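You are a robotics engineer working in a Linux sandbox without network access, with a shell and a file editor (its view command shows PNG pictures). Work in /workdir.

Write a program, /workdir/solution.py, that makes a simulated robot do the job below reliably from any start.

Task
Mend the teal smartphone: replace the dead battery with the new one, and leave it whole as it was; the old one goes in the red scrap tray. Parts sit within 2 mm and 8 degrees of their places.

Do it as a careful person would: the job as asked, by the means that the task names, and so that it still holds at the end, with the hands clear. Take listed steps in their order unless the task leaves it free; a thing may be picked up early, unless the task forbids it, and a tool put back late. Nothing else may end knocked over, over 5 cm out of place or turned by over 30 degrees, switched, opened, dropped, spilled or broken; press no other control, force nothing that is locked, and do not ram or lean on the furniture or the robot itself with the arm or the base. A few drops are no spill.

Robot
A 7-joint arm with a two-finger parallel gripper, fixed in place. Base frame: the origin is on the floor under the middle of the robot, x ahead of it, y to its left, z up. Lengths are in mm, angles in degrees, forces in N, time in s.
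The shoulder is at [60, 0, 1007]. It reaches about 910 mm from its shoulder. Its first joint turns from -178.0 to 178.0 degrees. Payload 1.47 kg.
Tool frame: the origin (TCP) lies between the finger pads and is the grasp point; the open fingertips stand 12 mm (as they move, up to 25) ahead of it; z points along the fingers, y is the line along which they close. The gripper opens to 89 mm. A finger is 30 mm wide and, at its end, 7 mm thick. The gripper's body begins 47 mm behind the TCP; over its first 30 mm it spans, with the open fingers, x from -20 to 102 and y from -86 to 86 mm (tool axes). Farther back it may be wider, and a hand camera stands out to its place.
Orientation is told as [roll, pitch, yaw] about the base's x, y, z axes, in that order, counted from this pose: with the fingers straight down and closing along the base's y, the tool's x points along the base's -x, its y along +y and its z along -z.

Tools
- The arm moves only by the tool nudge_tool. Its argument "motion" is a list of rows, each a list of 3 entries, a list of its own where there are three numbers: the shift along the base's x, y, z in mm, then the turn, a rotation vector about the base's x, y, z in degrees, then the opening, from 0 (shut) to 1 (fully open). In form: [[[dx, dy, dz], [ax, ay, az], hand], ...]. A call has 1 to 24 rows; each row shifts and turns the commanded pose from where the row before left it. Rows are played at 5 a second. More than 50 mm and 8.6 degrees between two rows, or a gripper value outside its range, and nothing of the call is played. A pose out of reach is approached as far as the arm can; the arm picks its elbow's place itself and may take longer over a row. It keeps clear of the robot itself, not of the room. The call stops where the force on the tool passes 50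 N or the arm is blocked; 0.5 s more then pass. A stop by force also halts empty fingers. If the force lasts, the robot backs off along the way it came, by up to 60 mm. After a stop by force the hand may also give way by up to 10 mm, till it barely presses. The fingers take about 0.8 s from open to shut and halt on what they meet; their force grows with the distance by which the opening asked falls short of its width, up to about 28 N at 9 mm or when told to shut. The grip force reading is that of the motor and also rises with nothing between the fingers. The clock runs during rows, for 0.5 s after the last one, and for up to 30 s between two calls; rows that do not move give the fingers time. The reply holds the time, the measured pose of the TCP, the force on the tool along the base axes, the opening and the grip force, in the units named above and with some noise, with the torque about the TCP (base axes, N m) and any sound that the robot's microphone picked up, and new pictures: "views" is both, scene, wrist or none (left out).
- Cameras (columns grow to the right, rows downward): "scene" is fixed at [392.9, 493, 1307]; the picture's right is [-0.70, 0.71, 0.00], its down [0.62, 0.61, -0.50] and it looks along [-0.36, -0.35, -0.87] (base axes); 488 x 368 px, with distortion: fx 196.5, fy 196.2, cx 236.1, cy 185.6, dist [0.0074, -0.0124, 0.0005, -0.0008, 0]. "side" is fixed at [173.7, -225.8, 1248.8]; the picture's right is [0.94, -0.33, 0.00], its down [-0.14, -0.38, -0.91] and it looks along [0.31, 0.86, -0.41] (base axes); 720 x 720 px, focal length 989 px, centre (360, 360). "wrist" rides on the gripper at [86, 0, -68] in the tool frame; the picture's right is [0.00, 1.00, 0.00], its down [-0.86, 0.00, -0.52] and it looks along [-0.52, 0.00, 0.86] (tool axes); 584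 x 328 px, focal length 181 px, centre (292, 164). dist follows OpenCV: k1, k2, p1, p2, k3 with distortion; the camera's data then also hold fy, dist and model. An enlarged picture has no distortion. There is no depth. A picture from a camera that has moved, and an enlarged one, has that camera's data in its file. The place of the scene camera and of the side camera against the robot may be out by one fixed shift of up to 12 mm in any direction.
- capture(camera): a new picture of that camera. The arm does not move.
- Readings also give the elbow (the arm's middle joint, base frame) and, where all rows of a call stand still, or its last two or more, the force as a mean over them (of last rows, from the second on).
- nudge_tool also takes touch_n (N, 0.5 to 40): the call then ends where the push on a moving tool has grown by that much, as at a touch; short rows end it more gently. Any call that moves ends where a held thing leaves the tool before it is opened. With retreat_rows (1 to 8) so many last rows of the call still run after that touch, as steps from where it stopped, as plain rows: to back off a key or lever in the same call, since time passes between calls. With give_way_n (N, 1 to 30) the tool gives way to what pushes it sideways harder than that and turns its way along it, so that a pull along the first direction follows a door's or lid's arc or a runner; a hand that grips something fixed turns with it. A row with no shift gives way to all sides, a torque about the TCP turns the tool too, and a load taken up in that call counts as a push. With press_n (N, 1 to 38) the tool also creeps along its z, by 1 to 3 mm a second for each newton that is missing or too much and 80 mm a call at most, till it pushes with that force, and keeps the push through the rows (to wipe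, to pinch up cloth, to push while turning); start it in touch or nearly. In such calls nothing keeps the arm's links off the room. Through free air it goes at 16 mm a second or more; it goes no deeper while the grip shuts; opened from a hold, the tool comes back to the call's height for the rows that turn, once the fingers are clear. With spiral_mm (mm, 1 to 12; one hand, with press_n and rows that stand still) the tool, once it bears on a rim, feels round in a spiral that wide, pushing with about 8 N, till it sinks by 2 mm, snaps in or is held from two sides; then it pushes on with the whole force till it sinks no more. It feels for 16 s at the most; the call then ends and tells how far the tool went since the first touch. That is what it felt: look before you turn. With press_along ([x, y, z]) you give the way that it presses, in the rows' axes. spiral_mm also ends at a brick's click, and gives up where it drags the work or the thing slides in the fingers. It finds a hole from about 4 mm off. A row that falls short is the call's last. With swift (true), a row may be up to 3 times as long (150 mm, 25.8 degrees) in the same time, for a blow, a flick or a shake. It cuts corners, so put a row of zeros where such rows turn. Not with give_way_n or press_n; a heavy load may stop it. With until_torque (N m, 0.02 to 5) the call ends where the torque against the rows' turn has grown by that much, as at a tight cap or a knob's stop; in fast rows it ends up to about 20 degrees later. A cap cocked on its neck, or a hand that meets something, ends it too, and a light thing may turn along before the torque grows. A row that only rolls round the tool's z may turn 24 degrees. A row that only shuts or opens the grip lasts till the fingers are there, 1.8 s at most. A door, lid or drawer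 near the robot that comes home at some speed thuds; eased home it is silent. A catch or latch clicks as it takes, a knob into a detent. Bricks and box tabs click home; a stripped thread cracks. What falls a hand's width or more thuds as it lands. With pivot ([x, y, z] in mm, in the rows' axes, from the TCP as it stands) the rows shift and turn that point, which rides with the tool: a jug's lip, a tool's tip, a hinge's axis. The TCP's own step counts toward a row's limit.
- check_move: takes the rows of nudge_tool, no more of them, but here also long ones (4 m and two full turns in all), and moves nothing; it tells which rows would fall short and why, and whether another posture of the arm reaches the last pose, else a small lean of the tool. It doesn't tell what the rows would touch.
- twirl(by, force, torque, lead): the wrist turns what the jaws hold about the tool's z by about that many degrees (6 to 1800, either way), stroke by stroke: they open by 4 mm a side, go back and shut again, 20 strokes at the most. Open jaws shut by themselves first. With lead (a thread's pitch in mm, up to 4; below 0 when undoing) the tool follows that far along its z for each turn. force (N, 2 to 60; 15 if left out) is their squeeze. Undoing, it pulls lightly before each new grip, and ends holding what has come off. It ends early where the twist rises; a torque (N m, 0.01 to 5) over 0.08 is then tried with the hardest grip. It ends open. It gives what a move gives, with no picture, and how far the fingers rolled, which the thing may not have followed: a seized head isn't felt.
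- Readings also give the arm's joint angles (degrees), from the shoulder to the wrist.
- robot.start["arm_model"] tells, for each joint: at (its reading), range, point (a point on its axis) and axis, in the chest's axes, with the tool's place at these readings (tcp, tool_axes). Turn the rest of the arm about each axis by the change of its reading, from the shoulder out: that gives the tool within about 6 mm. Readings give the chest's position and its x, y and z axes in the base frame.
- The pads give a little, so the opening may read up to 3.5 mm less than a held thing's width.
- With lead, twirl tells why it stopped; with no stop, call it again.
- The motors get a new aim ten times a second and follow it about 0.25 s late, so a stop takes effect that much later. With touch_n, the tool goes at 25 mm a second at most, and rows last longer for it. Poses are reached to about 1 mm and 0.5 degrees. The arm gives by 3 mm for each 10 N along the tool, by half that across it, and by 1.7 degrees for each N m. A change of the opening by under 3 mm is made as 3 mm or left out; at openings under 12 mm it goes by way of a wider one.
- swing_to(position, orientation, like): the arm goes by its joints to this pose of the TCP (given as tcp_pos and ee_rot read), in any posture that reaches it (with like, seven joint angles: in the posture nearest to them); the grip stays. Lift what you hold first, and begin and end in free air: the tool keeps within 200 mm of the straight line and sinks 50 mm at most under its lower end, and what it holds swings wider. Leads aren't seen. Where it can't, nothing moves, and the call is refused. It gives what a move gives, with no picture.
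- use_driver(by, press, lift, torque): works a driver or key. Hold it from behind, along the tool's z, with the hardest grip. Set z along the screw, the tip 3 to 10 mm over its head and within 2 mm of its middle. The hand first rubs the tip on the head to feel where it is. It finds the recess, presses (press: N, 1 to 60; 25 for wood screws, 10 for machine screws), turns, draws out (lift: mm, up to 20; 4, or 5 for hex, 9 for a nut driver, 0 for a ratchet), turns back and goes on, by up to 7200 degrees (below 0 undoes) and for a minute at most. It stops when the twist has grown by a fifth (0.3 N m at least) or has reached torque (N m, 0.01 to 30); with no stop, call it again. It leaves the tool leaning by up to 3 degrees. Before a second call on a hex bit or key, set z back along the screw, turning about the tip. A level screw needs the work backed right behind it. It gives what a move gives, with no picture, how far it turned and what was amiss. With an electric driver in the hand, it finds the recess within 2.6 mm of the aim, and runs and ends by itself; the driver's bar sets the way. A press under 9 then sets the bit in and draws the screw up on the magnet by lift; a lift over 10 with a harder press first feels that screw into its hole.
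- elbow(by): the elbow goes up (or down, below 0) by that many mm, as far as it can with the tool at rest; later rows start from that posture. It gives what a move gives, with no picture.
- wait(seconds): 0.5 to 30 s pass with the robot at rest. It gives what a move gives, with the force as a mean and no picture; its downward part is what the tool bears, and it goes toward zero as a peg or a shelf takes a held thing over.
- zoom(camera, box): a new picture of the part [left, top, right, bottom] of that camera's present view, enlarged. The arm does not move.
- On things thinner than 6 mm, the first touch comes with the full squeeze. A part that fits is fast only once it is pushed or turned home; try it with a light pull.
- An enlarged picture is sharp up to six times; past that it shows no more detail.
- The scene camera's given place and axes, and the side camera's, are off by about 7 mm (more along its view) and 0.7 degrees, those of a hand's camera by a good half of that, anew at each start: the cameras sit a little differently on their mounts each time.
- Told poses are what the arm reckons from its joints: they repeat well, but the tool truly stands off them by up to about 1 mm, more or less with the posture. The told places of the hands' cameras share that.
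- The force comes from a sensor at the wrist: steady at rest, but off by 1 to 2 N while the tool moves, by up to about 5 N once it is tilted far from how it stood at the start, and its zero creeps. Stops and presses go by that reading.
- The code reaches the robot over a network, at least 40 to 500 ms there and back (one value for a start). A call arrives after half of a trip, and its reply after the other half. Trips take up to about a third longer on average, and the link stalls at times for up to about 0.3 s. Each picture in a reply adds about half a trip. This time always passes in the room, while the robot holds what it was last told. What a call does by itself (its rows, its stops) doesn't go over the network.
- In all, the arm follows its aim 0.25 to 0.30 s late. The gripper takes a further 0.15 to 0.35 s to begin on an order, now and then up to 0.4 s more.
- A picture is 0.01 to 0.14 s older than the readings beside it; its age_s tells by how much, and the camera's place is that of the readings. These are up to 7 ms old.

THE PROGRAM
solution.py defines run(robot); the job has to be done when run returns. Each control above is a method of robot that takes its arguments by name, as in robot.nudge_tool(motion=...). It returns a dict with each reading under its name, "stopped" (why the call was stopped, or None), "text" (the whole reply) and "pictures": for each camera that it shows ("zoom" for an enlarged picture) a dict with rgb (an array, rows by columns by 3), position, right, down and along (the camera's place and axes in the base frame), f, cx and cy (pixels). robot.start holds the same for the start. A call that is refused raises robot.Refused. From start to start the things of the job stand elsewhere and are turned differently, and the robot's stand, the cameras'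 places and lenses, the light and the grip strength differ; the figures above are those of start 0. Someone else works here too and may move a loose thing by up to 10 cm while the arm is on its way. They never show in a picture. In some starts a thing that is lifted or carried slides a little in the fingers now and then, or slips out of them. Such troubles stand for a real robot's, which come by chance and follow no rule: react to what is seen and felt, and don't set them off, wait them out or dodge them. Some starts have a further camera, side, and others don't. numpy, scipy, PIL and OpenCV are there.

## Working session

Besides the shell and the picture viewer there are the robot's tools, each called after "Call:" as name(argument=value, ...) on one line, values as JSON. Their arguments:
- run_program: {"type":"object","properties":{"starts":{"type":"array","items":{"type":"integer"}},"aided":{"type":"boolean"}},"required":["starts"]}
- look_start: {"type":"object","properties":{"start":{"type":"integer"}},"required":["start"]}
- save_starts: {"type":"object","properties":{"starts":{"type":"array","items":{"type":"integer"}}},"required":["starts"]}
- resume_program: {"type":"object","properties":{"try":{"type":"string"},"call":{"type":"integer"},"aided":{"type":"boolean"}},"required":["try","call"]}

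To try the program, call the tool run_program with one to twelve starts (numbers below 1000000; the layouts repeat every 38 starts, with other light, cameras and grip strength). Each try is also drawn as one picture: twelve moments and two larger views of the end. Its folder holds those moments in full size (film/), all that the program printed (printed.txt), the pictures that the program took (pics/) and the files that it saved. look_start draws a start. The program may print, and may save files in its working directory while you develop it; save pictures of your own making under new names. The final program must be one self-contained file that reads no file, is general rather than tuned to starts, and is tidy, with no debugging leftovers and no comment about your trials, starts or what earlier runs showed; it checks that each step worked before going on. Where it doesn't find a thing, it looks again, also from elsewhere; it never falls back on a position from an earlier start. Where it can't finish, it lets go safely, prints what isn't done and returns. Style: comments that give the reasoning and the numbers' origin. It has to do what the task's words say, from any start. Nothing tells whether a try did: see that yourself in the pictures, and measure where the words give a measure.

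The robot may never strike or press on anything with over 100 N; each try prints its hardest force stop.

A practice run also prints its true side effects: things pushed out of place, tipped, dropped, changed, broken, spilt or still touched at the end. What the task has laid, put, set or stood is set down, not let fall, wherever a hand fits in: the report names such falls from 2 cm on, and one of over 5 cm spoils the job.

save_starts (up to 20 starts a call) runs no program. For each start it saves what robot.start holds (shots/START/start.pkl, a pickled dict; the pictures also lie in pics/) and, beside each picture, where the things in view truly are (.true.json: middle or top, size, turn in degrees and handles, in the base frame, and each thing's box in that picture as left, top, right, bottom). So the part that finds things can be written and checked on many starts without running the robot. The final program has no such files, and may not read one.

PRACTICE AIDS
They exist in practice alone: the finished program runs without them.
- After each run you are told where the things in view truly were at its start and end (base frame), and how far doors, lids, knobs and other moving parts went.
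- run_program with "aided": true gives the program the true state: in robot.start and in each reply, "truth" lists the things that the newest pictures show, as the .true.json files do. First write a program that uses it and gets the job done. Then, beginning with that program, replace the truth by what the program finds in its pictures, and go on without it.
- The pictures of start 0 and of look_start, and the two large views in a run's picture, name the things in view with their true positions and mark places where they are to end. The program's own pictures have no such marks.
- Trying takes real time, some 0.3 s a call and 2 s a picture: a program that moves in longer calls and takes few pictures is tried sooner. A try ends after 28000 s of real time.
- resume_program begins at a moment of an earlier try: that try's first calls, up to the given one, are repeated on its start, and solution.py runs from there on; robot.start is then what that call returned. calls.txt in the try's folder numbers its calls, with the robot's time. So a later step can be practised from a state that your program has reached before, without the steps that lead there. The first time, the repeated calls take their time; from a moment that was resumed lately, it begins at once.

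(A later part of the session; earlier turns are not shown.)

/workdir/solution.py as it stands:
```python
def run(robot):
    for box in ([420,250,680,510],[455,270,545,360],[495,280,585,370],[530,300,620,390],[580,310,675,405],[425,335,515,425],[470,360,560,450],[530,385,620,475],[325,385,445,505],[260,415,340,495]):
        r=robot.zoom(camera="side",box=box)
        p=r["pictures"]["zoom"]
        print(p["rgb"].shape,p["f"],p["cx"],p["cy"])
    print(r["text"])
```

View /workdir/pics/a.png

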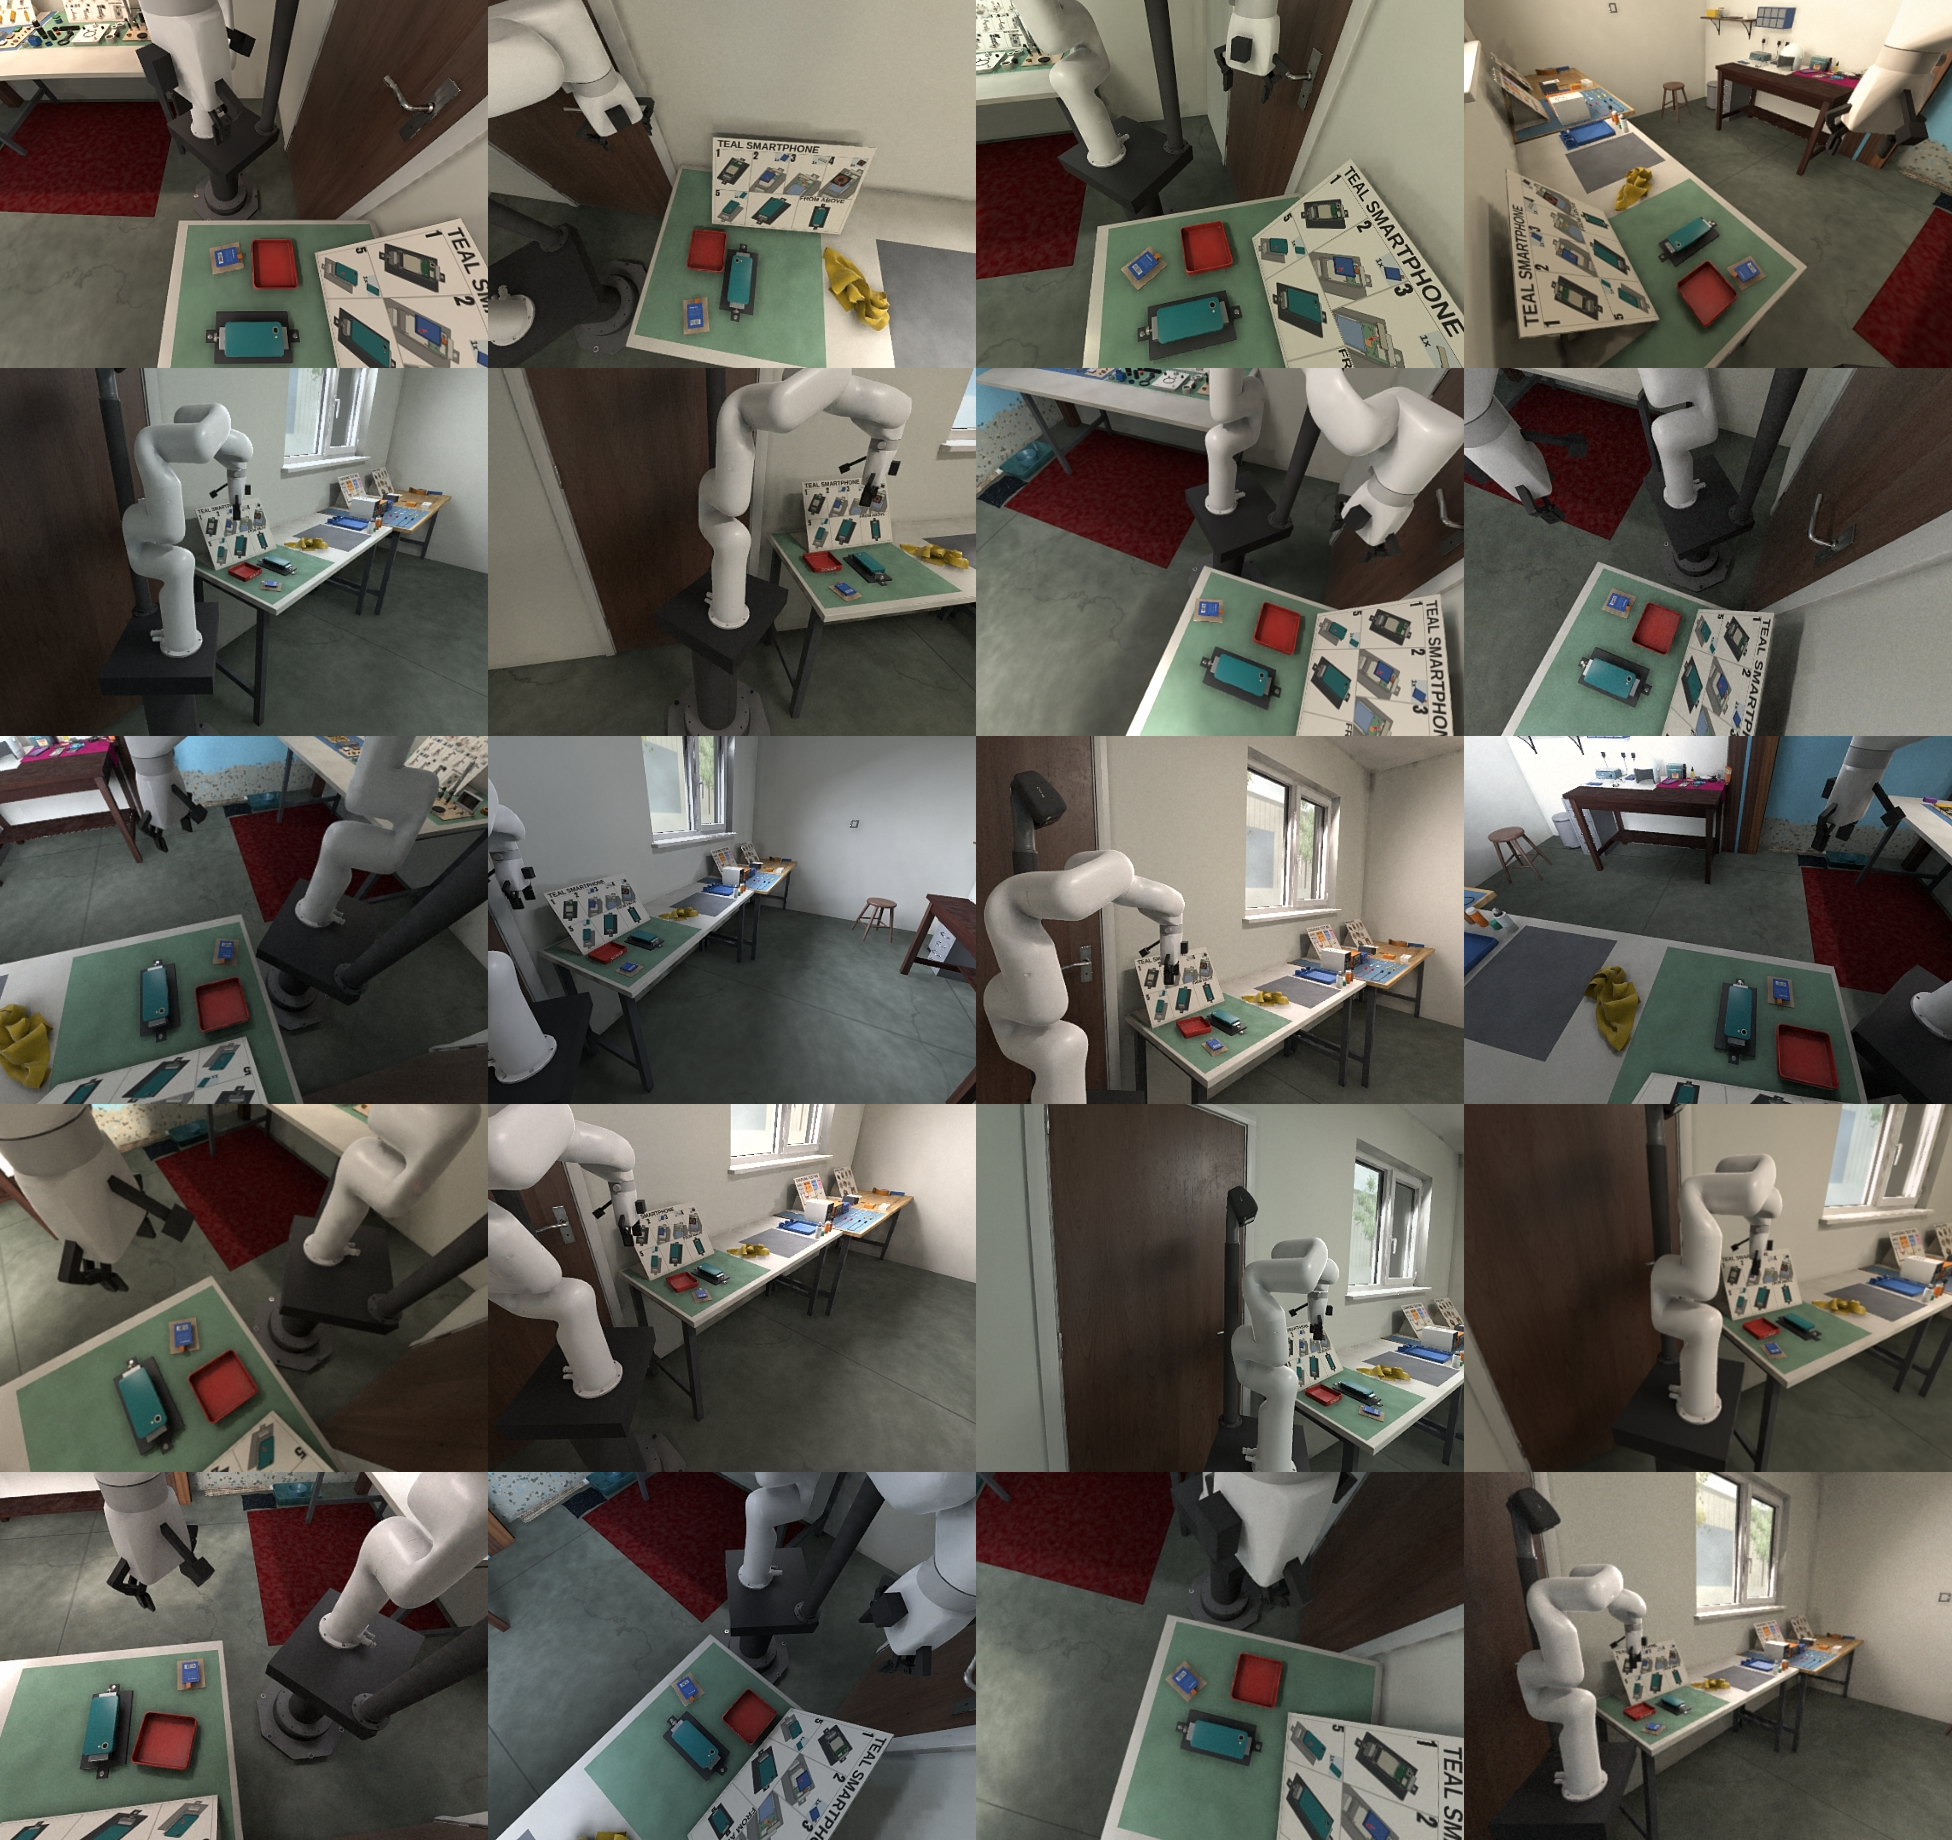

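```bash
mkdir -p /workdir/dev; cd /workdir; cat > dev/lib0.py <<'EOF'
import numpy as np, math, json
from scipy.spatial.transform import Rotation as Rot
R0=np.diag([-1.,1.,-1.])
def tip(gap):
    return 12+math.sqrt(55**2-(35.465-(88.9-gap)/2)**2)-42.039
class A:
    def __init__(s,robot):
        s.r=robot; s.last=robot.start; s.truth={}; s.g=robot.start['finger_gap']/88.9; s.note(robot.start)
    def note(s,r):
        if 'tcp_pos' in r: s.last=r
        t=r.get('truth')
        if t:
            if isinstance(t,dict): t=t.get('things',t)
            for x in t: s.truth[x['name']]=x
        return r
    @property
    def p(s): return np.array(s.last['tcp_pos'],float)
    @property
    def R(s): return Rot.from_euler('xyz',s.last['ee_rot'],degrees=True)
    def show(s,tag=''):
        r=s.last
        print(tag,'t',r['t'],'p',r['tcp_pos'],'rot',r['ee_rot'],'F',r['wrist_force'],'T',r['wrist_torque'],'gap',r['finger_gap'],'gf',r['gripper_force'],'stop',r['stopped'], [l for l in r['text'].split('\n') if 'sound' in l or 'hear' in l])
    def rows(s,rows,**k):
        return s.note(s.r.nudge_tool(motion=rows,**k))
    def go(s,p=None,yaw=None,step=40,still=1,rpy=None,**k):
        p=s.p if p is None else np.array(p,float)
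        Rt=s.R if yaw is None else Rot.from_euler('z',yaw,degrees=True)
        if rpy is not None: Rt=rpy
        d=p-s.p; w=(Rt*s.R.inv()).as_rotvec(degrees=True)
        n=max(1,math.ceil(np.linalg.norm(d)/step),math.ceil(np.linalg.norm(w)/8))
        rows=[[list(d/n),list(w/n),s.g]]*n+[[[0,0,0],[0,0,0],s.g]]*still
        while rows:
            r=s.rows(rows[:24],**k); rows=rows[24:]
            if r['stopped']: break
        return r
    def grip(s,gap,n=1):
        s.g=min(1,max(0,gap/88.9))
        return s.rows([[[0,0,0],[0,0,0],s.g]]*n)
    def zoom(s,box,cam='wrist'):
        return s.note(s.r.zoom(camera=cam,box=list(box)))['pictures']['zoom']
    def cap(s,cam='wrist'):
        return s.note(s.r.capture(camera=cam))['pictures'][cam]
    def dump(s):
        for t in s.truth.values(): print('  ',t)
U=np.array([1,1,0])/2**.5; V=np.array([-1,1,0])/2**.5; Z=np.array([0,0,1.])
EOF
cat > dev/e1.py <<'EOF'
def run(robot):
    a=A(robot)
    print(robot.start['truth'])
    C=np.array([424.,580.,0])
    a.go(C+Z*900,-45); a.show('above'); print(a.last['text'])
    a.cap(); 
    P=C+U*130
    for gap in (88.9,60,42,25):
        a.go(P+Z*785,-45); a.grip(gap,3); a.show('open')
        a.go(P+Z*735,-45,step=3,still=0,touch_n=3); a.show('touch'); print(a.last['text'] if gap>80 else '')
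        a.note(robot.wait(seconds=0.5)); a.show('wait')
        print(gap,'tip pred',tip(a.last['finger_gap']),'z-740',a.p[2]-740)
    a.go(P+Z*850,-45); a.grip(70)
    a.go(C+Z*850,-45); a.show(); a.cap()
    a.go(C+Z*(772.5+21),-45,step=15); a.show('at cover'); a.cap()
    a.grip(0,3); a.show('gripped')
    for i in range(8):
        a.rows([[[0,0,1.5],[0,0,0],0],[[0,0,0],[0,0,0],0],[[0,0,0],[0,0,0],0]]); a.show('pull')
    print(a.last['text'])
    a.go(a.p+Z*40); a.show('up'); a.cap(); a.cap('side'); a.cap('scene'); a.dump()
EOF
cat dev/lib0.py dev/e1.py > solution.py
```

```text
(no output)
```

Call:
run_program(starts=[0], aided=true)

```text
start 0: the program ran to its end; ended at 55 s after 43 calls; force stops 0; side effects: swap cover is still touched; picture: runs/004_start0/film.png
truly, at the start (base frame, mm): new battery middle [343.0, 417.0, 754.0], turned 56.0 degrees; smartphone cover middle [424.0, 580.0, 775.0], turned 45.0 degrees; red scrap tray top [272.0, 513.0, 744.0], turned 45.0 degrees; battery rest middle [348.0, 414.0, 746.0], turned 56.0 degrees; scrap tray middle [272.0, 513.0, 752.0], turned 45.0 degrees
truly, at the end (base frame, mm): new battery middle [343.0, 417.0, 754.0], turned 56.0 degrees; coil plate middle [433.0, 571.0, 774.0], turned 45.0 degrees; connector bracket middle [405.0, 599.0, 775.0], turned 45.0 degrees; smartphone cover middle [424.0, 579.0, 828.0], turned 45.0 degrees; dead battery middle [428.0, 576.0, 773.0], turned 45.0 degrees; red scrap tray top [272.0, 513.0, 744.0], turned 45.0 degrees; scrap tray middle [272.0, 513.0, 752.0], turned 45.0 degrees; battery rest middle [348.0, 414.0, 746.0], turned 56.0 degrees; smartphone leaflet middle [247.0, 794.0, 873.0], turned 46.0 degrees; polishing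 cloth middle [652.0, 831.0, 758.0], its own corners [[708.0, 819.0, 741.0], [695.0, 898.0, 751.0], [525.0, 826.0, 741.0], [667.0, 770.0, 741.0]], 24% lying open
, -0.1, -44.7] F [-0.2, 0.1, 0.0] T [-0.01, -0.03, -0.01] gap 59.1 gf 27.4 stop None []
pull t 51.2 p [424.4, 580.2, 803.8] rot [-0.5, -0.1, -44.7] F [-0.2, -0.1, 0.1] T [0.01, -0.02, -0.01] gap 59.1 gf 27.0 stop None []
pull t 52.6 p [424.4, 580.1, 804.5] rot [-0.5, -0.1, -44.7] F [-0.2, 0.1, -0.1] T [-0.02, -0.03, -0.01] gap 59.1 gf 28.0 stop None []
t: 52.6
tcp_pos: [424.4, 580.1, 804.5]
ee_rot: [-0.5, -0.1, -44.7]
wrist_force: [-0.2, 0.1, -0.1]
mean force: [-0.15, 0.0, -0.03]
wrist_torque: [-0.02, -0.03, -0.01]
finger_gap: 59.1
gripper_force: 28.0
joint angles: [57.1, 54.8, 1.3, 61.3, -1.2, 64.4, -76.9]
elbow: [205.0, 227.0, 1133.0]
joints allow a turn about the tool's z of: [270.0, -110.0]
chest position: [0.0, -0.1, 1006.8]
chest axes: [[1.0, 0.0, 0.0], [0.0, 1.0, 0.0], [0.0, 0.0, 1.0]]
up t 53.9 p [424.4, 580.0, 845.0] rot [-0.5, -0.1, -44.7] F [0.1, 0.1, -0.2] T [-0.02, 0.01, -0.01] gap 59.1 gf 27.7 stop None []
   {'name': 'new battery', 'centre': [343.0, 417.0, 754.0], 'size': [42.0, 71.0, 5.0], 'yaw': 56.0, 'tilt': 0, 'foot_top_z': [752.0, 757.0]}
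   {'name': 'smartphone cover', 'centre': [424.0, 579.0, 828.0], 'size': [59.0, 124.0, 8.0], 'yaw': 45.0, 'tilt': 0, 'foot_top_z': [823.0, 832.0]}
   {'name': 'red scrap tray', 'top': [272.0, 513.0, 744.0], 'size': [114.0, 104.0], 'yaw': 45.0}
   {'name': 'battery rest', 'centre': [348.0, 414.0, 746.0], 'size': [70.0, 84.0, 12.0], 'yaw': 56.0, 'tilt': 0, 'foot_top_z': [740.0, 752.0]}
   {'name': 'scrap tray', 'centre': [272.0, 513.0, 752.0], 'size': [120.0, 110.0, 25.0], 'yaw': 45.0, 'tilt': 0, 'foot_top_z': [740.0, 765.0]}
   {'name': 'smartphone leaflet', 'centre': [247.0, 794.0, 873.0], 'size': [420.0, 193.0, 265.0], 'yaw': 46.0, 'tilt': 0, 'foot_top_z': [740.0, 1005.0]}
   {'name': 'polishing cloth', 'centre': [652.0, 831.0, 758.0], 'corners': [[748.0, 806.0, 742.0], [723.0, 879.0, 743.0], [510.0, 860.0, 752.0], [525.0, 826.0, 741.0]], 'top_z': 797.0, 'own_corners': [[708.0, 819.0, 741.0], [695.0, 898.0, 751.0], [525.0, 826.0, 741.0], [667.0, 770.0, 741.0]], 'lies_open': 0.24}
   {'name': 'coil plate', 'centre': [433.0, 571.0, 774.0], 'size': [48.0, 50.0, 6.0], 'yaw': 45.0, 'tilt': 0, 'foot_top_z': [771.0, 777.0]}
   {'name': 'connector bracket', 'centre': [405.0, 599.0, 775.0], 'size': [36.0, 12.0, 4.0], 'yaw': 45.0, 'tilt': 0, 'foot_top_z': [773.0, 777.0]}
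   {'name': 'dead battery', 'centre': [428.0, 576.0, 773.0], 'size': [42.0, 71.0, 5.0], 'yaw': 45.0, 'tilt': 0, 'foot_top_z': [771.0, 776.0]}
```

```bash
cd /workdir; grep -v '^\[\|^   {' runs/004_start0/printed.txt | cut -c1-220 | head -90; ls runs/004_start0/pics; cat runs/004_start0/calls.txt | tail -8
```

```text
above t 3.1 p [424.2, 580.3, 900.0] rot [-0.3, -0.1, -45.1] F [0.2, -0.2, 0.6] T [0.03, 0.03, -0.01] gap 88.8 gf 0.1 stop None []
t: 3.1
tcp_pos: [424.2, 580.3, 900.0]
ee_rot: [-0.3, -0.1, -45.1]
wrist_force: [0.2, -0.2, 0.6]
wrist_torque: [0.03, 0.03, -0.01]
finger_gap: 88.8
gripper_force: 0.1
joint angles: [56.7, 50.4, 2.5, 53.3, -2.0, 76.6, -76.2]
elbow: [201.0, 218.0, 1153.0]
joints allow a turn about the tool's z of: [270.0, -110.0]
chest position: [0.0, -0.1, 1006.8]
chest axes: [[1.0, 0.0, 0.0], [0.0, 1.0, 0.0], [0.0, 0.0, 1.0]]
open t 6.2 p [448.1, 603.3, 868.8] rot [0.4, 0.0, -45.1] F [-0.1, 0.3, 0.2] T [-0.04, -0.01, 0.0] gap 88.8 gf 0.2 stop None []
touch t 9.9 p [450.4, 605.0, 858.9] rot [0.7, 0.1, -45.1] F [0.0, -0.1, 0.1] T [0.01, 0.01, 0.0] gap 88.8 gf 0.0 stop None []
t: 9.9
tcp_pos: [450.4, 605.0, 858.9]
ee_rot: [0.7, 0.1, -45.1]
wrist_force: [0.0, -0.1, 0.1]
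wrist_torque: [0.01, 0.01, 0.0]
finger_gap: 88.8
gripper_force: 0.0
joint angles: [56.9, 72.9, 1.7, 19.7, -1.7, 86.8, -77.5]
elbow: [219.9, 248.0, 1043.0]
out of reach, approached as far as the arm can: row 2 (row 2: the arm is stretched; short by 4.0 mm and 0.0 degrees)
joints allow a turn about the tool's z of: [260.0, -100.0]
chest position: [0.0, -0.1, 1006.8]
chest axes: [[1.0, 0.0, 0.0], [0.0, 1.0, 0.0], [0.0, 0.0, 1.0]]
wait t 11.1 p [450.4, 604.9, 858.7] rot [0.6, 0.1, -45.1] F [-0.1, 0.0, 0.2] T [-0.01, -0.01, 0.0] gap 88.8 gf 0.0 stop None []
88.9 tip pred 12.041610439963911 z-740 118.70000000000005
open t 14.3 p [451.1, 605.2, 856.8] rot [0.7, 0.1, -45.1] F [0.0, 0.1, 0.3] T [-0.03, 0.01, 0.0] gap 60.1 gf 0.1 stop None []
touch t 18.2 p [454.3, 606.5, 843.7] rot [1.0, 0.2, -45.0] F [0.1, 0.0, 0.3] T [0.0, 0.02, 0.0] gap 60.1 gf 0.0 stop None []

wait t 19.5 p [454.3, 606.8, 843.9] rot [1.0, 0.2, -45.0] F [-0.2, 0.1, 0.4] T [-0.02, -0.01, 0.0] gap 60.1 gf 0.0 stop None []
60 tip pred 20.767158829417518 z-740 103.89999999999998
open t 22.4 p [454.7, 606.9, 843.4] rot [1.0, 0.2, -45.0] F [0.0, -0.1, 0.1] T [0.01, 0.01, -0.01] gap 41.9 gf 0.2 stop None []
touch t 24.8 p [455.5, 606.6, 837.9] rot [0.9, 0.1, -45.1] F [-0.1, -0.1, 0.5] T [0.01, -0.01, 0.0] gap 41.9 gf 0.1 stop None []

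wait t 26.1 p [455.4, 606.8, 837.9] rot [0.9, 0.2, -45.0] F [0.0, 0.0, 0.4] T [0.0, 0.01, 0.0] gap 41.9 gf 0.0 stop None []
42 tip pred 23.64376050092804 z-740 97.89999999999998
open t 29.0 p [456.1, 607.2, 836.9] rot [1.0, 0.2, -45.0] F [0.0, 0.0, 0.3] T [-0.01, 0.0, -0.01] gap 24.8 gf 0.1 stop None []
touch t 31.6 p [457.8, 608.6, 829.8] rot [1.4, 0.2, -45.0] F [0.0, 0.0, 0.3] T [-0.01, 0.0, 0.0] gap 24.8 gf 0.1 stop None []

wait t 32.8 p [457.8, 608.6, 829.8] rot [1.4, 0.2, -45.0] F [0.0, -0.1, 0.1] T [0.01, 0.0, 0.0] gap 24.8 gf 0.1 stop None []
25 tip pred 24.85487739083476 z-740 89.79999999999995
 t 37.1 p [424.2, 579.7, 850.6] rot [0.3, 0.2, -45.1] F [-0.4, 0.1, 0.5] T [-0.02, -0.04, -0.01] gap 70.0 gf 0.0 stop None []
at cover t 39.2 p [424.4, 579.7, 793.3] rot [-0.2, 0.2, -45.1] F [0.0, 0.1, 0.1] T [-0.01, 0.0, -0.01] gap 70.0 gf 0.1 stop None []
gripped t 41.6 p [424.3, 580.2, 793.8] rot [-0.3, -0.1, -44.7] F [1.2, 1.5, 2.7] T [0.05, -0.05, 0.0] gap 59.1 gf 27.7 stop None ['heard: pop']
pull t 43.0 p [424.6, 580.3, 793.9] rot [-0.5, -0.1, -44.7] F [0.5, 0.7, 1.2] T [0.02, -0.04, -0.01] gap 59.1 gf 27.7 stop None []
pull t 44.4 p [424.4, 580.4, 795.7] rot [-0.5, -0.1, -44.7] F [-0.1, 0.2, 0.3] T [-0.03, -0.01, -0.01] gap 59.1 gf 27.1 stop None []
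pull t 45.7 p [424.5, 580.3, 797.0] rot [-0.5, -0.1, -44.7] F [0.0, 0.3, 0.2] T [-0.05, 0.0, 0.0] gap 59.1 gf 27.6 stop None []
pull t 47.1 p [424.5, 580.7, 799.0] rot [-0.5, -0.1, -44.7] F [-0.2, 0.1, 0.1] T [-0.02, -0.02, 0.0] gap 59.1 gf 27.8 stop None []
pull t 48.5 p [424.3, 580.4, 801.0] rot [-0.5, -0.1, -44.7] F [-0.1, 0.0, -0.1] T [-0.01, -0.01, 0.0] gap 59.1 gf 27.9 stop None []
pull t 49.9 p [424.3, 580.2, 801.7] rot [-0.5, -0.1, -44.7] F [-0.2, 0.1, 0.0] T [-0.01, -0.03, -0.01] gap 59.1 gf 27.4 stop None []
pull t 51.2 p [424.4, 580.2, 803.8] rot [-0.5, -0.1, -44.7] F [-0.2, -0.1, 0.1] T [0.01, -0.02, -0.01] gap 59.1 gf 27.0 stop None []
pull t 52.6 p [424.4, 580.1, 804.5] rot [-0.5, -0.1, -44.7] F [-0.2, 0.1, -0.1] T [-0.02, -0.03, -0.01] gap 59.1 gf 28.0 stop None []
t: 52.6
tcp_pos: [424.4, 580.1, 804.5]
ee_rot: [-0.5, -0.1, -44.7]
wrist_force: [-0.2, 0.1, -0.1]
mean force: [-0.15, 0.0, -0.03]
wrist_torque: [-0.02, -0.03, -0.01]
finger_gap: 59.1
gripper_force: 28.0
joint angles: [57.1, 54.8, 1.3, 61.3, -1.2, 64.4, -76.9]
elbow: [205.0, 227.0, 1133.0]
joints allow a turn about the tool's z of: [270.0, -110.0]
chest position: [0.0, -0.1, 1006.8]
chest axes: [[1.0, 0.0, 0.0], [0.0, 1.0, 0.0], [0.0, 0.0, 1.0]]
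up t 53.9 p [424.4, 580.0, 845.0] rot [-0.5, -0.1, -44.7] F [0.1, 0.1, -0.2] T [-0.02, 0.01, -0.01] gap 59.1 gf 27.7 stop None []
000_scene.json
000_scene.png
000_side.json
000_side.png
000_wrist.json
000_wrist.png
002_wrist.json
002_wrist.png
034_wrist.json
034_wrist.png
036_wrist.json
036_wrist.png
050_wrist.json
050_wrist.png
051_side.json
051_side.png
052_scene.json
052_scene.png
36 48.5 s nudge_tool
37 49.9 s nudge_tool
38 51.2 s nudge_tool
39 52.6 s nudge_tool
40 53.9 s nudge_tool
41 54.2 s capture
42 54.6 s capture
43 55.0 s capture
```

View /workdir/runs/004_start0/film.png

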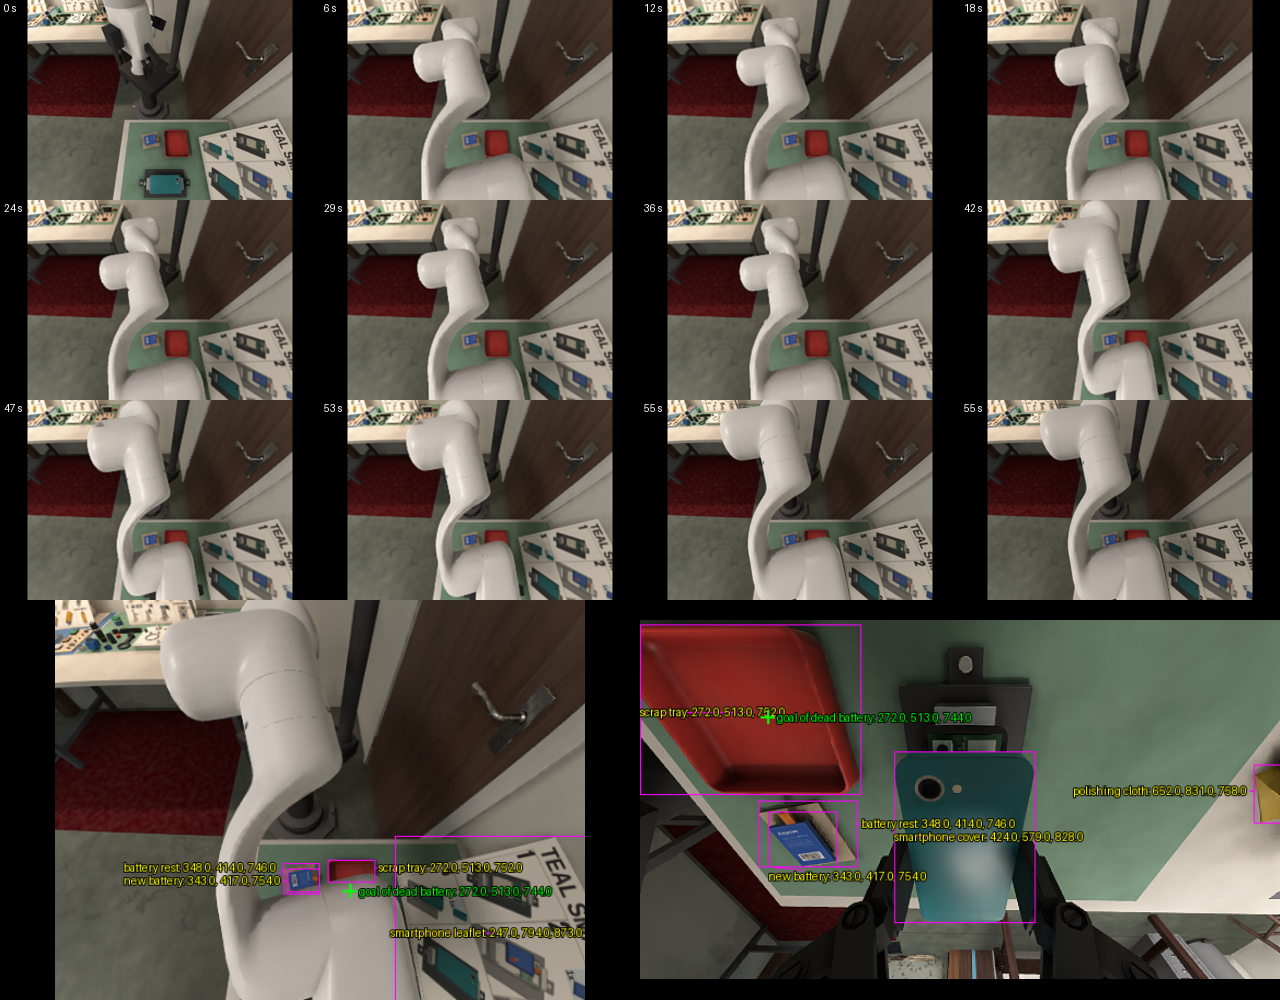

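```bash
cd /workdir; cat > dev/vis.py <<'EOF'
import numpy as np, json, cv2
from PIL import Image
U=np.array([1,1,0])/2**.5; V=np.array([-1,1,0])/2**.5; Z=np.array([0,0,1.])
def load(path):
    c=json.load(open(path.replace('.png','.json')))
    c={k:(np.array(v) if isinstance(v,list) else v) for k,v in c.items()}
    c['rgb']=np.array(Image.open(path).convert('RGB')); return c
def proj(c,P):
    d=np.asarray(P,float)-c['position']
    z=d@c['along']; zz=np.where(z>1,z,np.nan); x=d@c['right']/zz; y=d@c['down']/zz
    if 'dist' in c:
        k1,k2,p1,p2,k3=c['dist']; r2=x*x+y*y; r2=np.where(r2<3,r2,np.nan); g=1+k1*r2+k2*r2**2+k3*r2**3
        x,y=x*g+2*p1*x*y+p2*(r2+2*x*x), y*g+p1*(r2+2*y*y)+2*p2*x*y
    return np.stack([c['cx']+c['f']*x,c['cy']+c.get('fy',c['f'])*y],-1)
def ortho(c,C,z,ur,vr,res):
    us=np.arange(ur[0],ur[1],res); vs=np.arange(vr[1],vr[0],-res)
    P=np.array([C[0],C[1],z])+us[None,:,None]*U+vs[:,None,None]*V
    q=np.nan_to_num(proj(c,P)-0.5,nan=-10).astype(np.float32)
    return cv2.remap(c['rgb'],q[...,0],q[...,1],cv2.INTER_LINEAR)
def grid(im,ur,vr,res,step):
    im=im.copy()
    for u in range(int(np.ceil(ur[0]/step))*step,int(ur[1]),step):
        x=int(round((u-ur[0])/res)); im[:,x]=im[:,x]//2+np.array([127,127,0],np.uint8); cv2.putText(im,str(u),(x+2,12),0,0.4,(255,255,0))
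    for v in range(int(np.ceil(vr[0]/step))*step+step,int(vr[1]),step):
        y=int(round((vr[1]-v)/res)); im[y]=im[y]//2+np.array([127,127,0],np.uint8); cv2.putText(im,str(v),(2,y-2),0,0.4,(255,255,0))
    return im
EOF
python3 - <<'EOF'
import sys; sys.path.insert(0,'/workdir/dev')
from vis import *
ims=[]
for s,C in ((1,(353,580)),(8,(318,474))):
    c=load(f'/workdir/shots/{s}/pics/000_scene.png')
    ur=(-400,450);vr=(-300,450)
    ims.append(grid(ortho(c,C,740,ur,vr,1),ur,vr,1,50))
Image.fromarray(np.hstack(ims)).save('/workdir/pics/a.png')
import glob,pickle
for s in range(20):
    seen={}
    for f in glob.glob(f'/workdir/shots/{s}/pics/*.true.json'):
        for t in json.load(open(f))['things']: seen[t['name']]=t
    C=np.array(seen['smartphone cover']['centre'])
    o=f"{s} phone uv {C@U:.0f} {C@V:.0f} r={np.hypot(C[0]-60,C[1]):.0f} | "
    for n in ('new battery','red scrap tray','smartphone leaflet'):
        if n in seen:
            d=np.array(seen[n].get('centre',seen[n].get('top')))-C
            o+=f"{n[-7:]} {d@U:.0f} {d@V:.0f} {seen[n]['yaw']-45:.0f} | "
    print(o)
EOF
```

```text
0 phone uv 710 110 r=685 | battery -173 -58 11 | ap tray -155 60 0 | 
1 phone uv 660 161 r=650 | battery -111 -104 15 | ap tray -110 67 -87 | 
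2 phone uv 610 161 r=603 | battery -143 -85 33 | ap tray -156 59 0 | 
3 phone uv 710 110 r=685 | battery -181 -54 -11 | ap tray -155 60 0 | 
4 phone uv 660 60 r=626 | battery -165 -88 31 | ap tray -155 60 0 | leaflet -9 252 -5 | 
5 phone uv 610 110 r=587 | battery -160 -109 14 | ap tray -155 60 0 | leaflet 41 260 4 | 
6 phone uv 610 210 r=621 | battery -141 -132 17 | ap tray -155 60 0 | leaflet -29 257 -1 | 
7 phone uv 660 10 r=620 | battery -183 -73 1 | ap tray -155 60 0 | 
8 phone uv 560 110 r=540 | battery -198 -78 -19 | ap tray -155 60 0 | 
9 phone uv 610 110 r=587 | battery -190 -98 2 | ap tray -155 60 0 | leaflet -1 247 1 | 
10 phone uv 710 160 r=697 | battery -147 -91 -11 | ap tray -125 56 -195 | leaflet -41 269 0 | 
11 phone uv 559 60 r=527 | battery -110 -85 0 | ap tray -155 60 0 | 
12 phone uv 660 60 r=626 | battery -129 -84 -22 | ap tray -155 60 0 | 
13 phone uv 660 161 r=650 | battery -145 -97 -27 | ap tray -140 35 77 | 
14 phone uv 660 60 r=626 | battery -96 -106 21 | ap tray -155 60 0 | leaflet -23 252 4 | 
15 phone uv 610 110 r=588 | battery -211 -65 -17 | ap tray -155 60 0 | leaflet 5 265 -4 | 
16 phone uv 660 161 r=650 | battery -191 -107 1 | ap tray -134 45 -14 | 
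17 phone uv 610 210 r=621 | battery -95 -124 -13 | ap tray -155 60 0 | leaflet -46 230 0 | 
18 phone uv 710 110 r=685 | battery -110 -107 -31 | ap tray -155 60 0 | 
19 phone uv 560 160 r=556 | battery -194 -93 21 | ap tray -155 60 0 | leaflet 69 255 0 | 
```

View /workdir/pics/a.png

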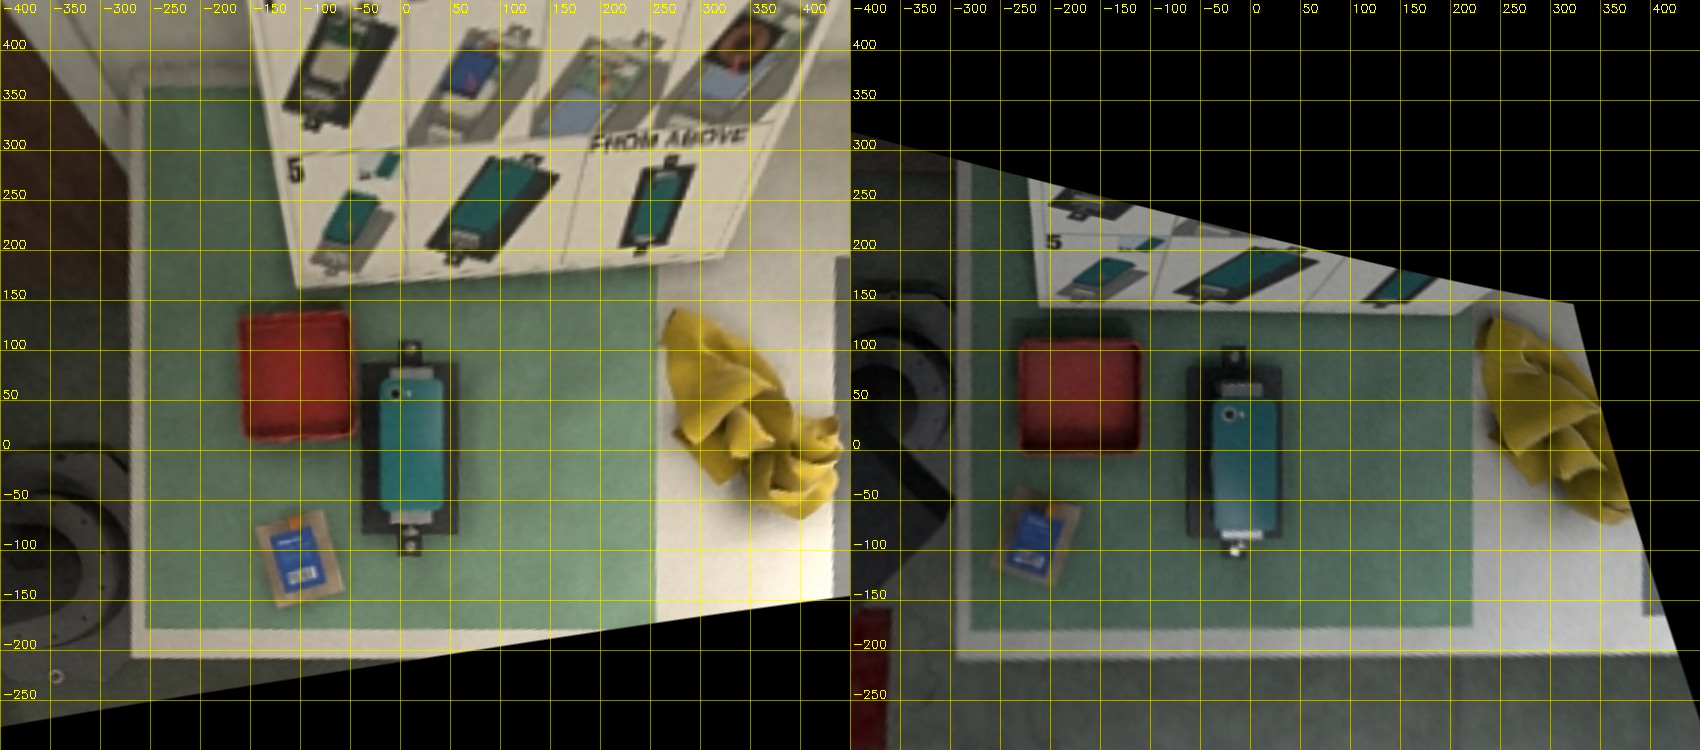

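```bash
cd /workdir; cat >> dev/lib0.py <<'EOF'
def proj(c,P):
    d=np.asarray(P,float)-np.array(c['position'])
    z=d@np.array(c['along'])
    return np.stack([c['cx']+c['f']*(d@np.array(c['right']))/z,c['cy']+c['f']*(d@np.array(c['down']))/z],-1)
def wcam(a):
    R=a.R.as_matrix()@R0
    return dict(position=a.p+R@np.array([86,0,-68.]),right=R@np.array([0,1.,0]),down=R@np.array([-.856,0,-.517]),along=R@np.array([-.517,0,.856]),f=180.8,cx=292,cy=164)
def zoom_at(a,P,half):
    c=wcam(a); q=proj(c,P); h=180.8*half/((P-c['position'])@c['along'])
    box=[max(0,q[0]-h*584/328),max(0,q[1]-h),min(584,q[0]+h*584/328),min(328,q[1]+h)]
    return a.zoom([int(round(b)) for b in box])
EOF
cat > dev/e2.py <<'EOF'
def run(robot):
    a=A(robot); a.g=0
    C=np.array([424.,580.,0])
    P=C-V*150+U*10
    a.go(P+Z*845,-135); a.show('over park')
    a.go(P+Z*770,-135); a.show()
    a.go(P+Z*755,-135,step=2,still=0,touch_n=2); a.show('touch')
    a.note(robot.wait(seconds=0.5)); a.show('wait')
    a.grip(72,2); a.show('open')
    a.go(P+Z*850,-135); a.grip(88.9)
    # straight down view
    a.go(C-V*70+Z*830,-45); a.show()
    a.cap(); zoom_at(a,C+Z*775,70); zoom_at(a,C+Z*775+V*27,30); zoom_at(a,C+Z*775-V*27,30)
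    a.go(C+V*20+Z*820,-45); a.show()
    a.cap(); zoom_at(a,C+Z*775+V*27,25); zoom_at(a,C+Z*775-V*10,25)
    a.go(C+Z*820,-135); a.show()
    a.cap(); zoom_at(a,C+Z*775,35); zoom_at(a,C+Z*775+V*25,18); zoom_at(a,C+Z*775-V*25,18)
    a.go(C+Z*820-V*10,-225); a.show()
    a.cap(); zoom_at(a,C+Z*775-V*25,25); print(a.last['text'])
    a.dump()
EOF
cat dev/lib0.py dev/e2.py > solution.py
```

```text
(no output)
```

Call:
resume_program(try="runs/004_start0", call=40, aided=true)

```text
start 0: the program ran to its end; ended at 84 s after 24 calls; force stops 0; side effects: none; picture: runs/005_start0/film.png
truly, at the start (base frame, mm): new battery middle [343.0, 417.0, 754.0], turned 56.0 degrees; smartphone cover middle [424.0, 580.0, 775.0], turned 45.0 degrees; red scrap tray top [272.0, 513.0, 744.0], turned 45.0 degrees; battery rest middle [348.0, 414.0, 746.0], turned 56.0 degrees; scrap tray middle [272.0, 513.0, 752.0], turned 45.0 degrees
truly, at the end (base frame, mm): new battery middle [343.0, 417.0, 754.0], turned 56.0 degrees; coil plate middle [433.0, 571.0, 774.0], turned 45.0 degrees; connector bracket middle [405.0, 599.0, 775.0], turned 45.0 degrees; smartphone cover middle [535.0, 481.0, 744.0], turned -45.0 degrees; dead battery middle [428.0, 576.0, 773.0], turned 45.0 degrees; red scrap tray top [272.0, 513.0, 744.0], turned 45.0 degrees; scrap tray middle [272.0, 513.0, 752.0], turned 45.0 degrees; battery rest middle [348.0, 414.0, 746.0], turned 56.0 degrees; smartphone leaflet middle [247.0, 794.0, 873.0], turned 46.0 degrees; polishing cloth middle [652.0, 831.0, 758.0], its own corners [[708.0, 819.0, 741.0], [695.0, 898.0, 751.0], [525.0, 826.0, 741.0], [667.0, 770.0, 741.0]], 24% lying open
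gap 71.9 gf 0.0 stop None []
 t 70.0 p [474.0, 530.2, 830.7] rot [-0.1, -0.1, -44.7] F [0.3, 0.1, 0.4] T [-0.01, 0.05, 0.0] gap 88.8 gf 0.1 stop None []
 t 73.5 p [408.8, 594.1, 819.7] rot [-0.2, 0.1, -45.1] F [0.1, 0.0, 0.4] T [-0.01, 0.03, 0.0] gap 88.8 gf 0.1 stop None []
 t 78.0 p [424.3, 579.6, 819.4] rot [-0.1, 0.0, -135.0] F [0.0, 0.2, 0.3] T [-0.03, 0.01, 0.0] gap 88.8 gf 0.0 stop None []
 t 82.8 p [432.0, 572.1, 820.8] rot [0.0, -0.1, 135.2] F [0.1, 0.3, 0.4] T [-0.04, 0.03, 0.0] gap 88.8 gf 0.1 stop None []
t: 82.8
tcp_pos: [432.0, 572.1, 820.8]
ee_rot: [0.0, -0.1, 135.2]
wrist_force: [0.1, 0.3, 0.4]
wrist_torque: [-0.04, 0.03, 0.0]
finger_gap: 88.8
gripper_force: 0.1
joint angles: [72.0, 55.3, -26.8, 62.5, 23.8, 67.2, 91.0]
elbow: [165.1, 246.9, 1134.9]
joints allow a turn about the tool's z of: [90.0, -290.0]
chest position: [0.0, -0.1, 1006.8]
chest axes: [[1.0, 0.0, 0.0], [0.0, 1.0, 0.0], [0.0, 0.0, 1.0]]
   {'name': 'new battery', 'centre': [343.0, 417.0, 754.0], 'size': [42.0, 71.0, 5.0], 'yaw': 56.0, 'tilt': 0, 'foot_top_z': [752.0, 757.0]}
   {'name': 'smartphone cover', 'centre': [535.0, 481.0, 744.0], 'size': [59.0, 124.0, 8.0], 'yaw': -45.0, 'tilt': 0, 'foot_top_z': [740.0, 748.0]}
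   {'name': 'red scrap tray', 'top': [272.0, 513.0, 744.0], 'size': [114.0, 104.0], 'yaw': 45.0}
   {'name': 'scrap tray', 'centre': [272.0, 513.0, 752.0], 'size': [120.0, 110.0, 25.0], 'yaw': 45.0, 'tilt': 0, 'foot_top_z': [740.0, 765.0]}
   {'name': 'battery rest', 'centre': [348.0, 414.0, 746.0], 'size': [70.0, 84.0, 12.0], 'yaw': 56.0, 'tilt': 0, 'foot_top_z': [740.0, 752.0]}
   {'name': 'smartphone leaflet', 'centre': [247.0, 794.0, 873.0], 'size': [420.0, 193.0, 265.0], 'yaw': 46.0, 'tilt': 0, 'foot_top_z': [740.0, 1005.0]}
   {'name': 'polishing cloth', 'centre': [652.0, 831.0, 758.0], 'corners': [[748.0, 806.0, 742.0], [723.0, 879.0, 743.0], [510.0, 860.0, 752.0], [525.0, 826.0, 741.0]], 'top_z': 797.0, 'own_corners': [[708.0, 819.0, 741.0], [695.0, 898.0, 751.0], [525.0, 826.0, 741.0], [667.0, 770.0, 741.0]], 'lies_open': 0.24}
   {'name': 'coil plate', 'centre': [433.0, 571.0, 774.0], 'size': [48.0, 50.0, 6.0], 'yaw': 45.0, 'tilt': 0, 'foot_top_z': [771.0, 777.0]}
   {'name': 'connector bracket', 'centre': [405.0, 599.0, 775.0], 'size': [36.0, 12.0, 4.0], 'yaw': 45.0, 'tilt': 0, 'foot_top_z': [773.0, 777.0]}
   {'name': 'dead battery', 'centre': [428.0, 576.0, 773.0], 'size': [42.0, 71.0, 5.0], 'yaw': 45.0, 'tilt': 0, 'foot_top_z': [771.0, 776.0]}
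```

```bash
cd /workdir; head -5 runs/005_start0/printed.txt | cut -c1-200; ls runs/005_start0/pics/*.png; cat runs/005_start0/calls.txt | tail -26 | tr '\n' ';'; cat > dev/mont.py <<'EOF'
import sys
from PIL import Image
out,n=sys.argv[1],int(sys.argv[2]); fs=sys.argv[3:]
ims=[Image.open(f).convert('RGB') for f in fs]
w=max(i.width for i in ims);h=max(i.height for i in ims)
W=Image.new('RGB',(w*n,h*((len(ims)+n-1)//n)))
for k,i in enumerate(ims): W.paste(i,((k%n)*w,(k//n)*h))
W.save(out); print(W.size)
EOF
python3 dev/mont.py pics/a.png 3 $(ls runs/005_start0/pics/*zoom.png)
```

```text
over park t 57.3 p [537.1, 480.4, 844.7] rot [0.4, 0.2, -134.9] F [0.0, 0.2, -0.1] T [-0.03, 0.01, -0.01] gap 59.1 gf 27.3 stop None []
 t 58.7 p [537.1, 480.6, 769.8] rot [-0.2, -0.1, -135.3] F [0.0, -0.1, -0.1] T [0.01, 0.01, -0.02] gap 59.1 gf 27.8 stop None []
touch t 60.7 p [537.1, 481.6, 762.4] rot [-0.1, -0.1, -135.1] F [0.0, 0.3, 0.6] T [-0.02, 0.0, 0.0] gap 59.1 gf 27.6 stop stopped in row 6: the force on the tool changed by as much as was asked; the c
wait t 61.9 p [537.2, 481.6, 762.4] rot [-0.1, -0.1, -135.1] F [0.0, 0.1, 0.3] T [-0.01, 0.02, -0.01] gap 59.1 gf 27.5 stop None []
open t 63.7 p [537.2, 481.7, 762.7] rot [-0.2, -0.1, -135.1] F [0.1, -0.2, 0.8] T [0.01, -0.01, -0.01] gap 71.9 gf 0.0 stop None []
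runs/005_start0/pics/062_wrist.png
runs/005_start0/pics/063_zoom.png
runs/005_start0/pics/064_zoom.png
runs/005_start0/pics/065_zoom.png
runs/005_start0/pics/067_wrist.png
runs/005_start0/pics/068_zoom.png
runs/005_start0/pics/069_zoom.png
runs/005_start0/pics/072_wrist.png
runs/005_start0/pics/073_zoom.png
runs/005_start0/pics/074_zoom.png
runs/005_start0/pics/075_zoom.png
runs/005_start0/pics/077_wrist.png
runs/005_start0/pics/079_zoom.png
39 52.6 s nudge_tool;40 53.9 s nudge_tool;41 57.3 s nudge_tool;42 58.7 s nudge_tool;43 60.7 s nudge_tool;44 61.9 s wait;45 63.7 s nudge_tool;46 65.3 s nudge_tool;47 66.7 s nudge_tool;48 70.0 s nudge_tool;49 70.3 s capture;50 70.7 s zoom;51 71.1 s zoom;52 71.5 s zoom;53 73.5 s nudge_tool;54 73.7 s capture;55 74.1 s zoom;56 74.4 s zoom;57 78.0 s nudge_tool;58 78.2 s capture;59 78.6 s zoom;60 79.0 s zoom;61 79.3 s zoom;62 82.8 s nudge_tool;63 83.1 s capture;64 83.5 s zoom;(1752, 984)
```

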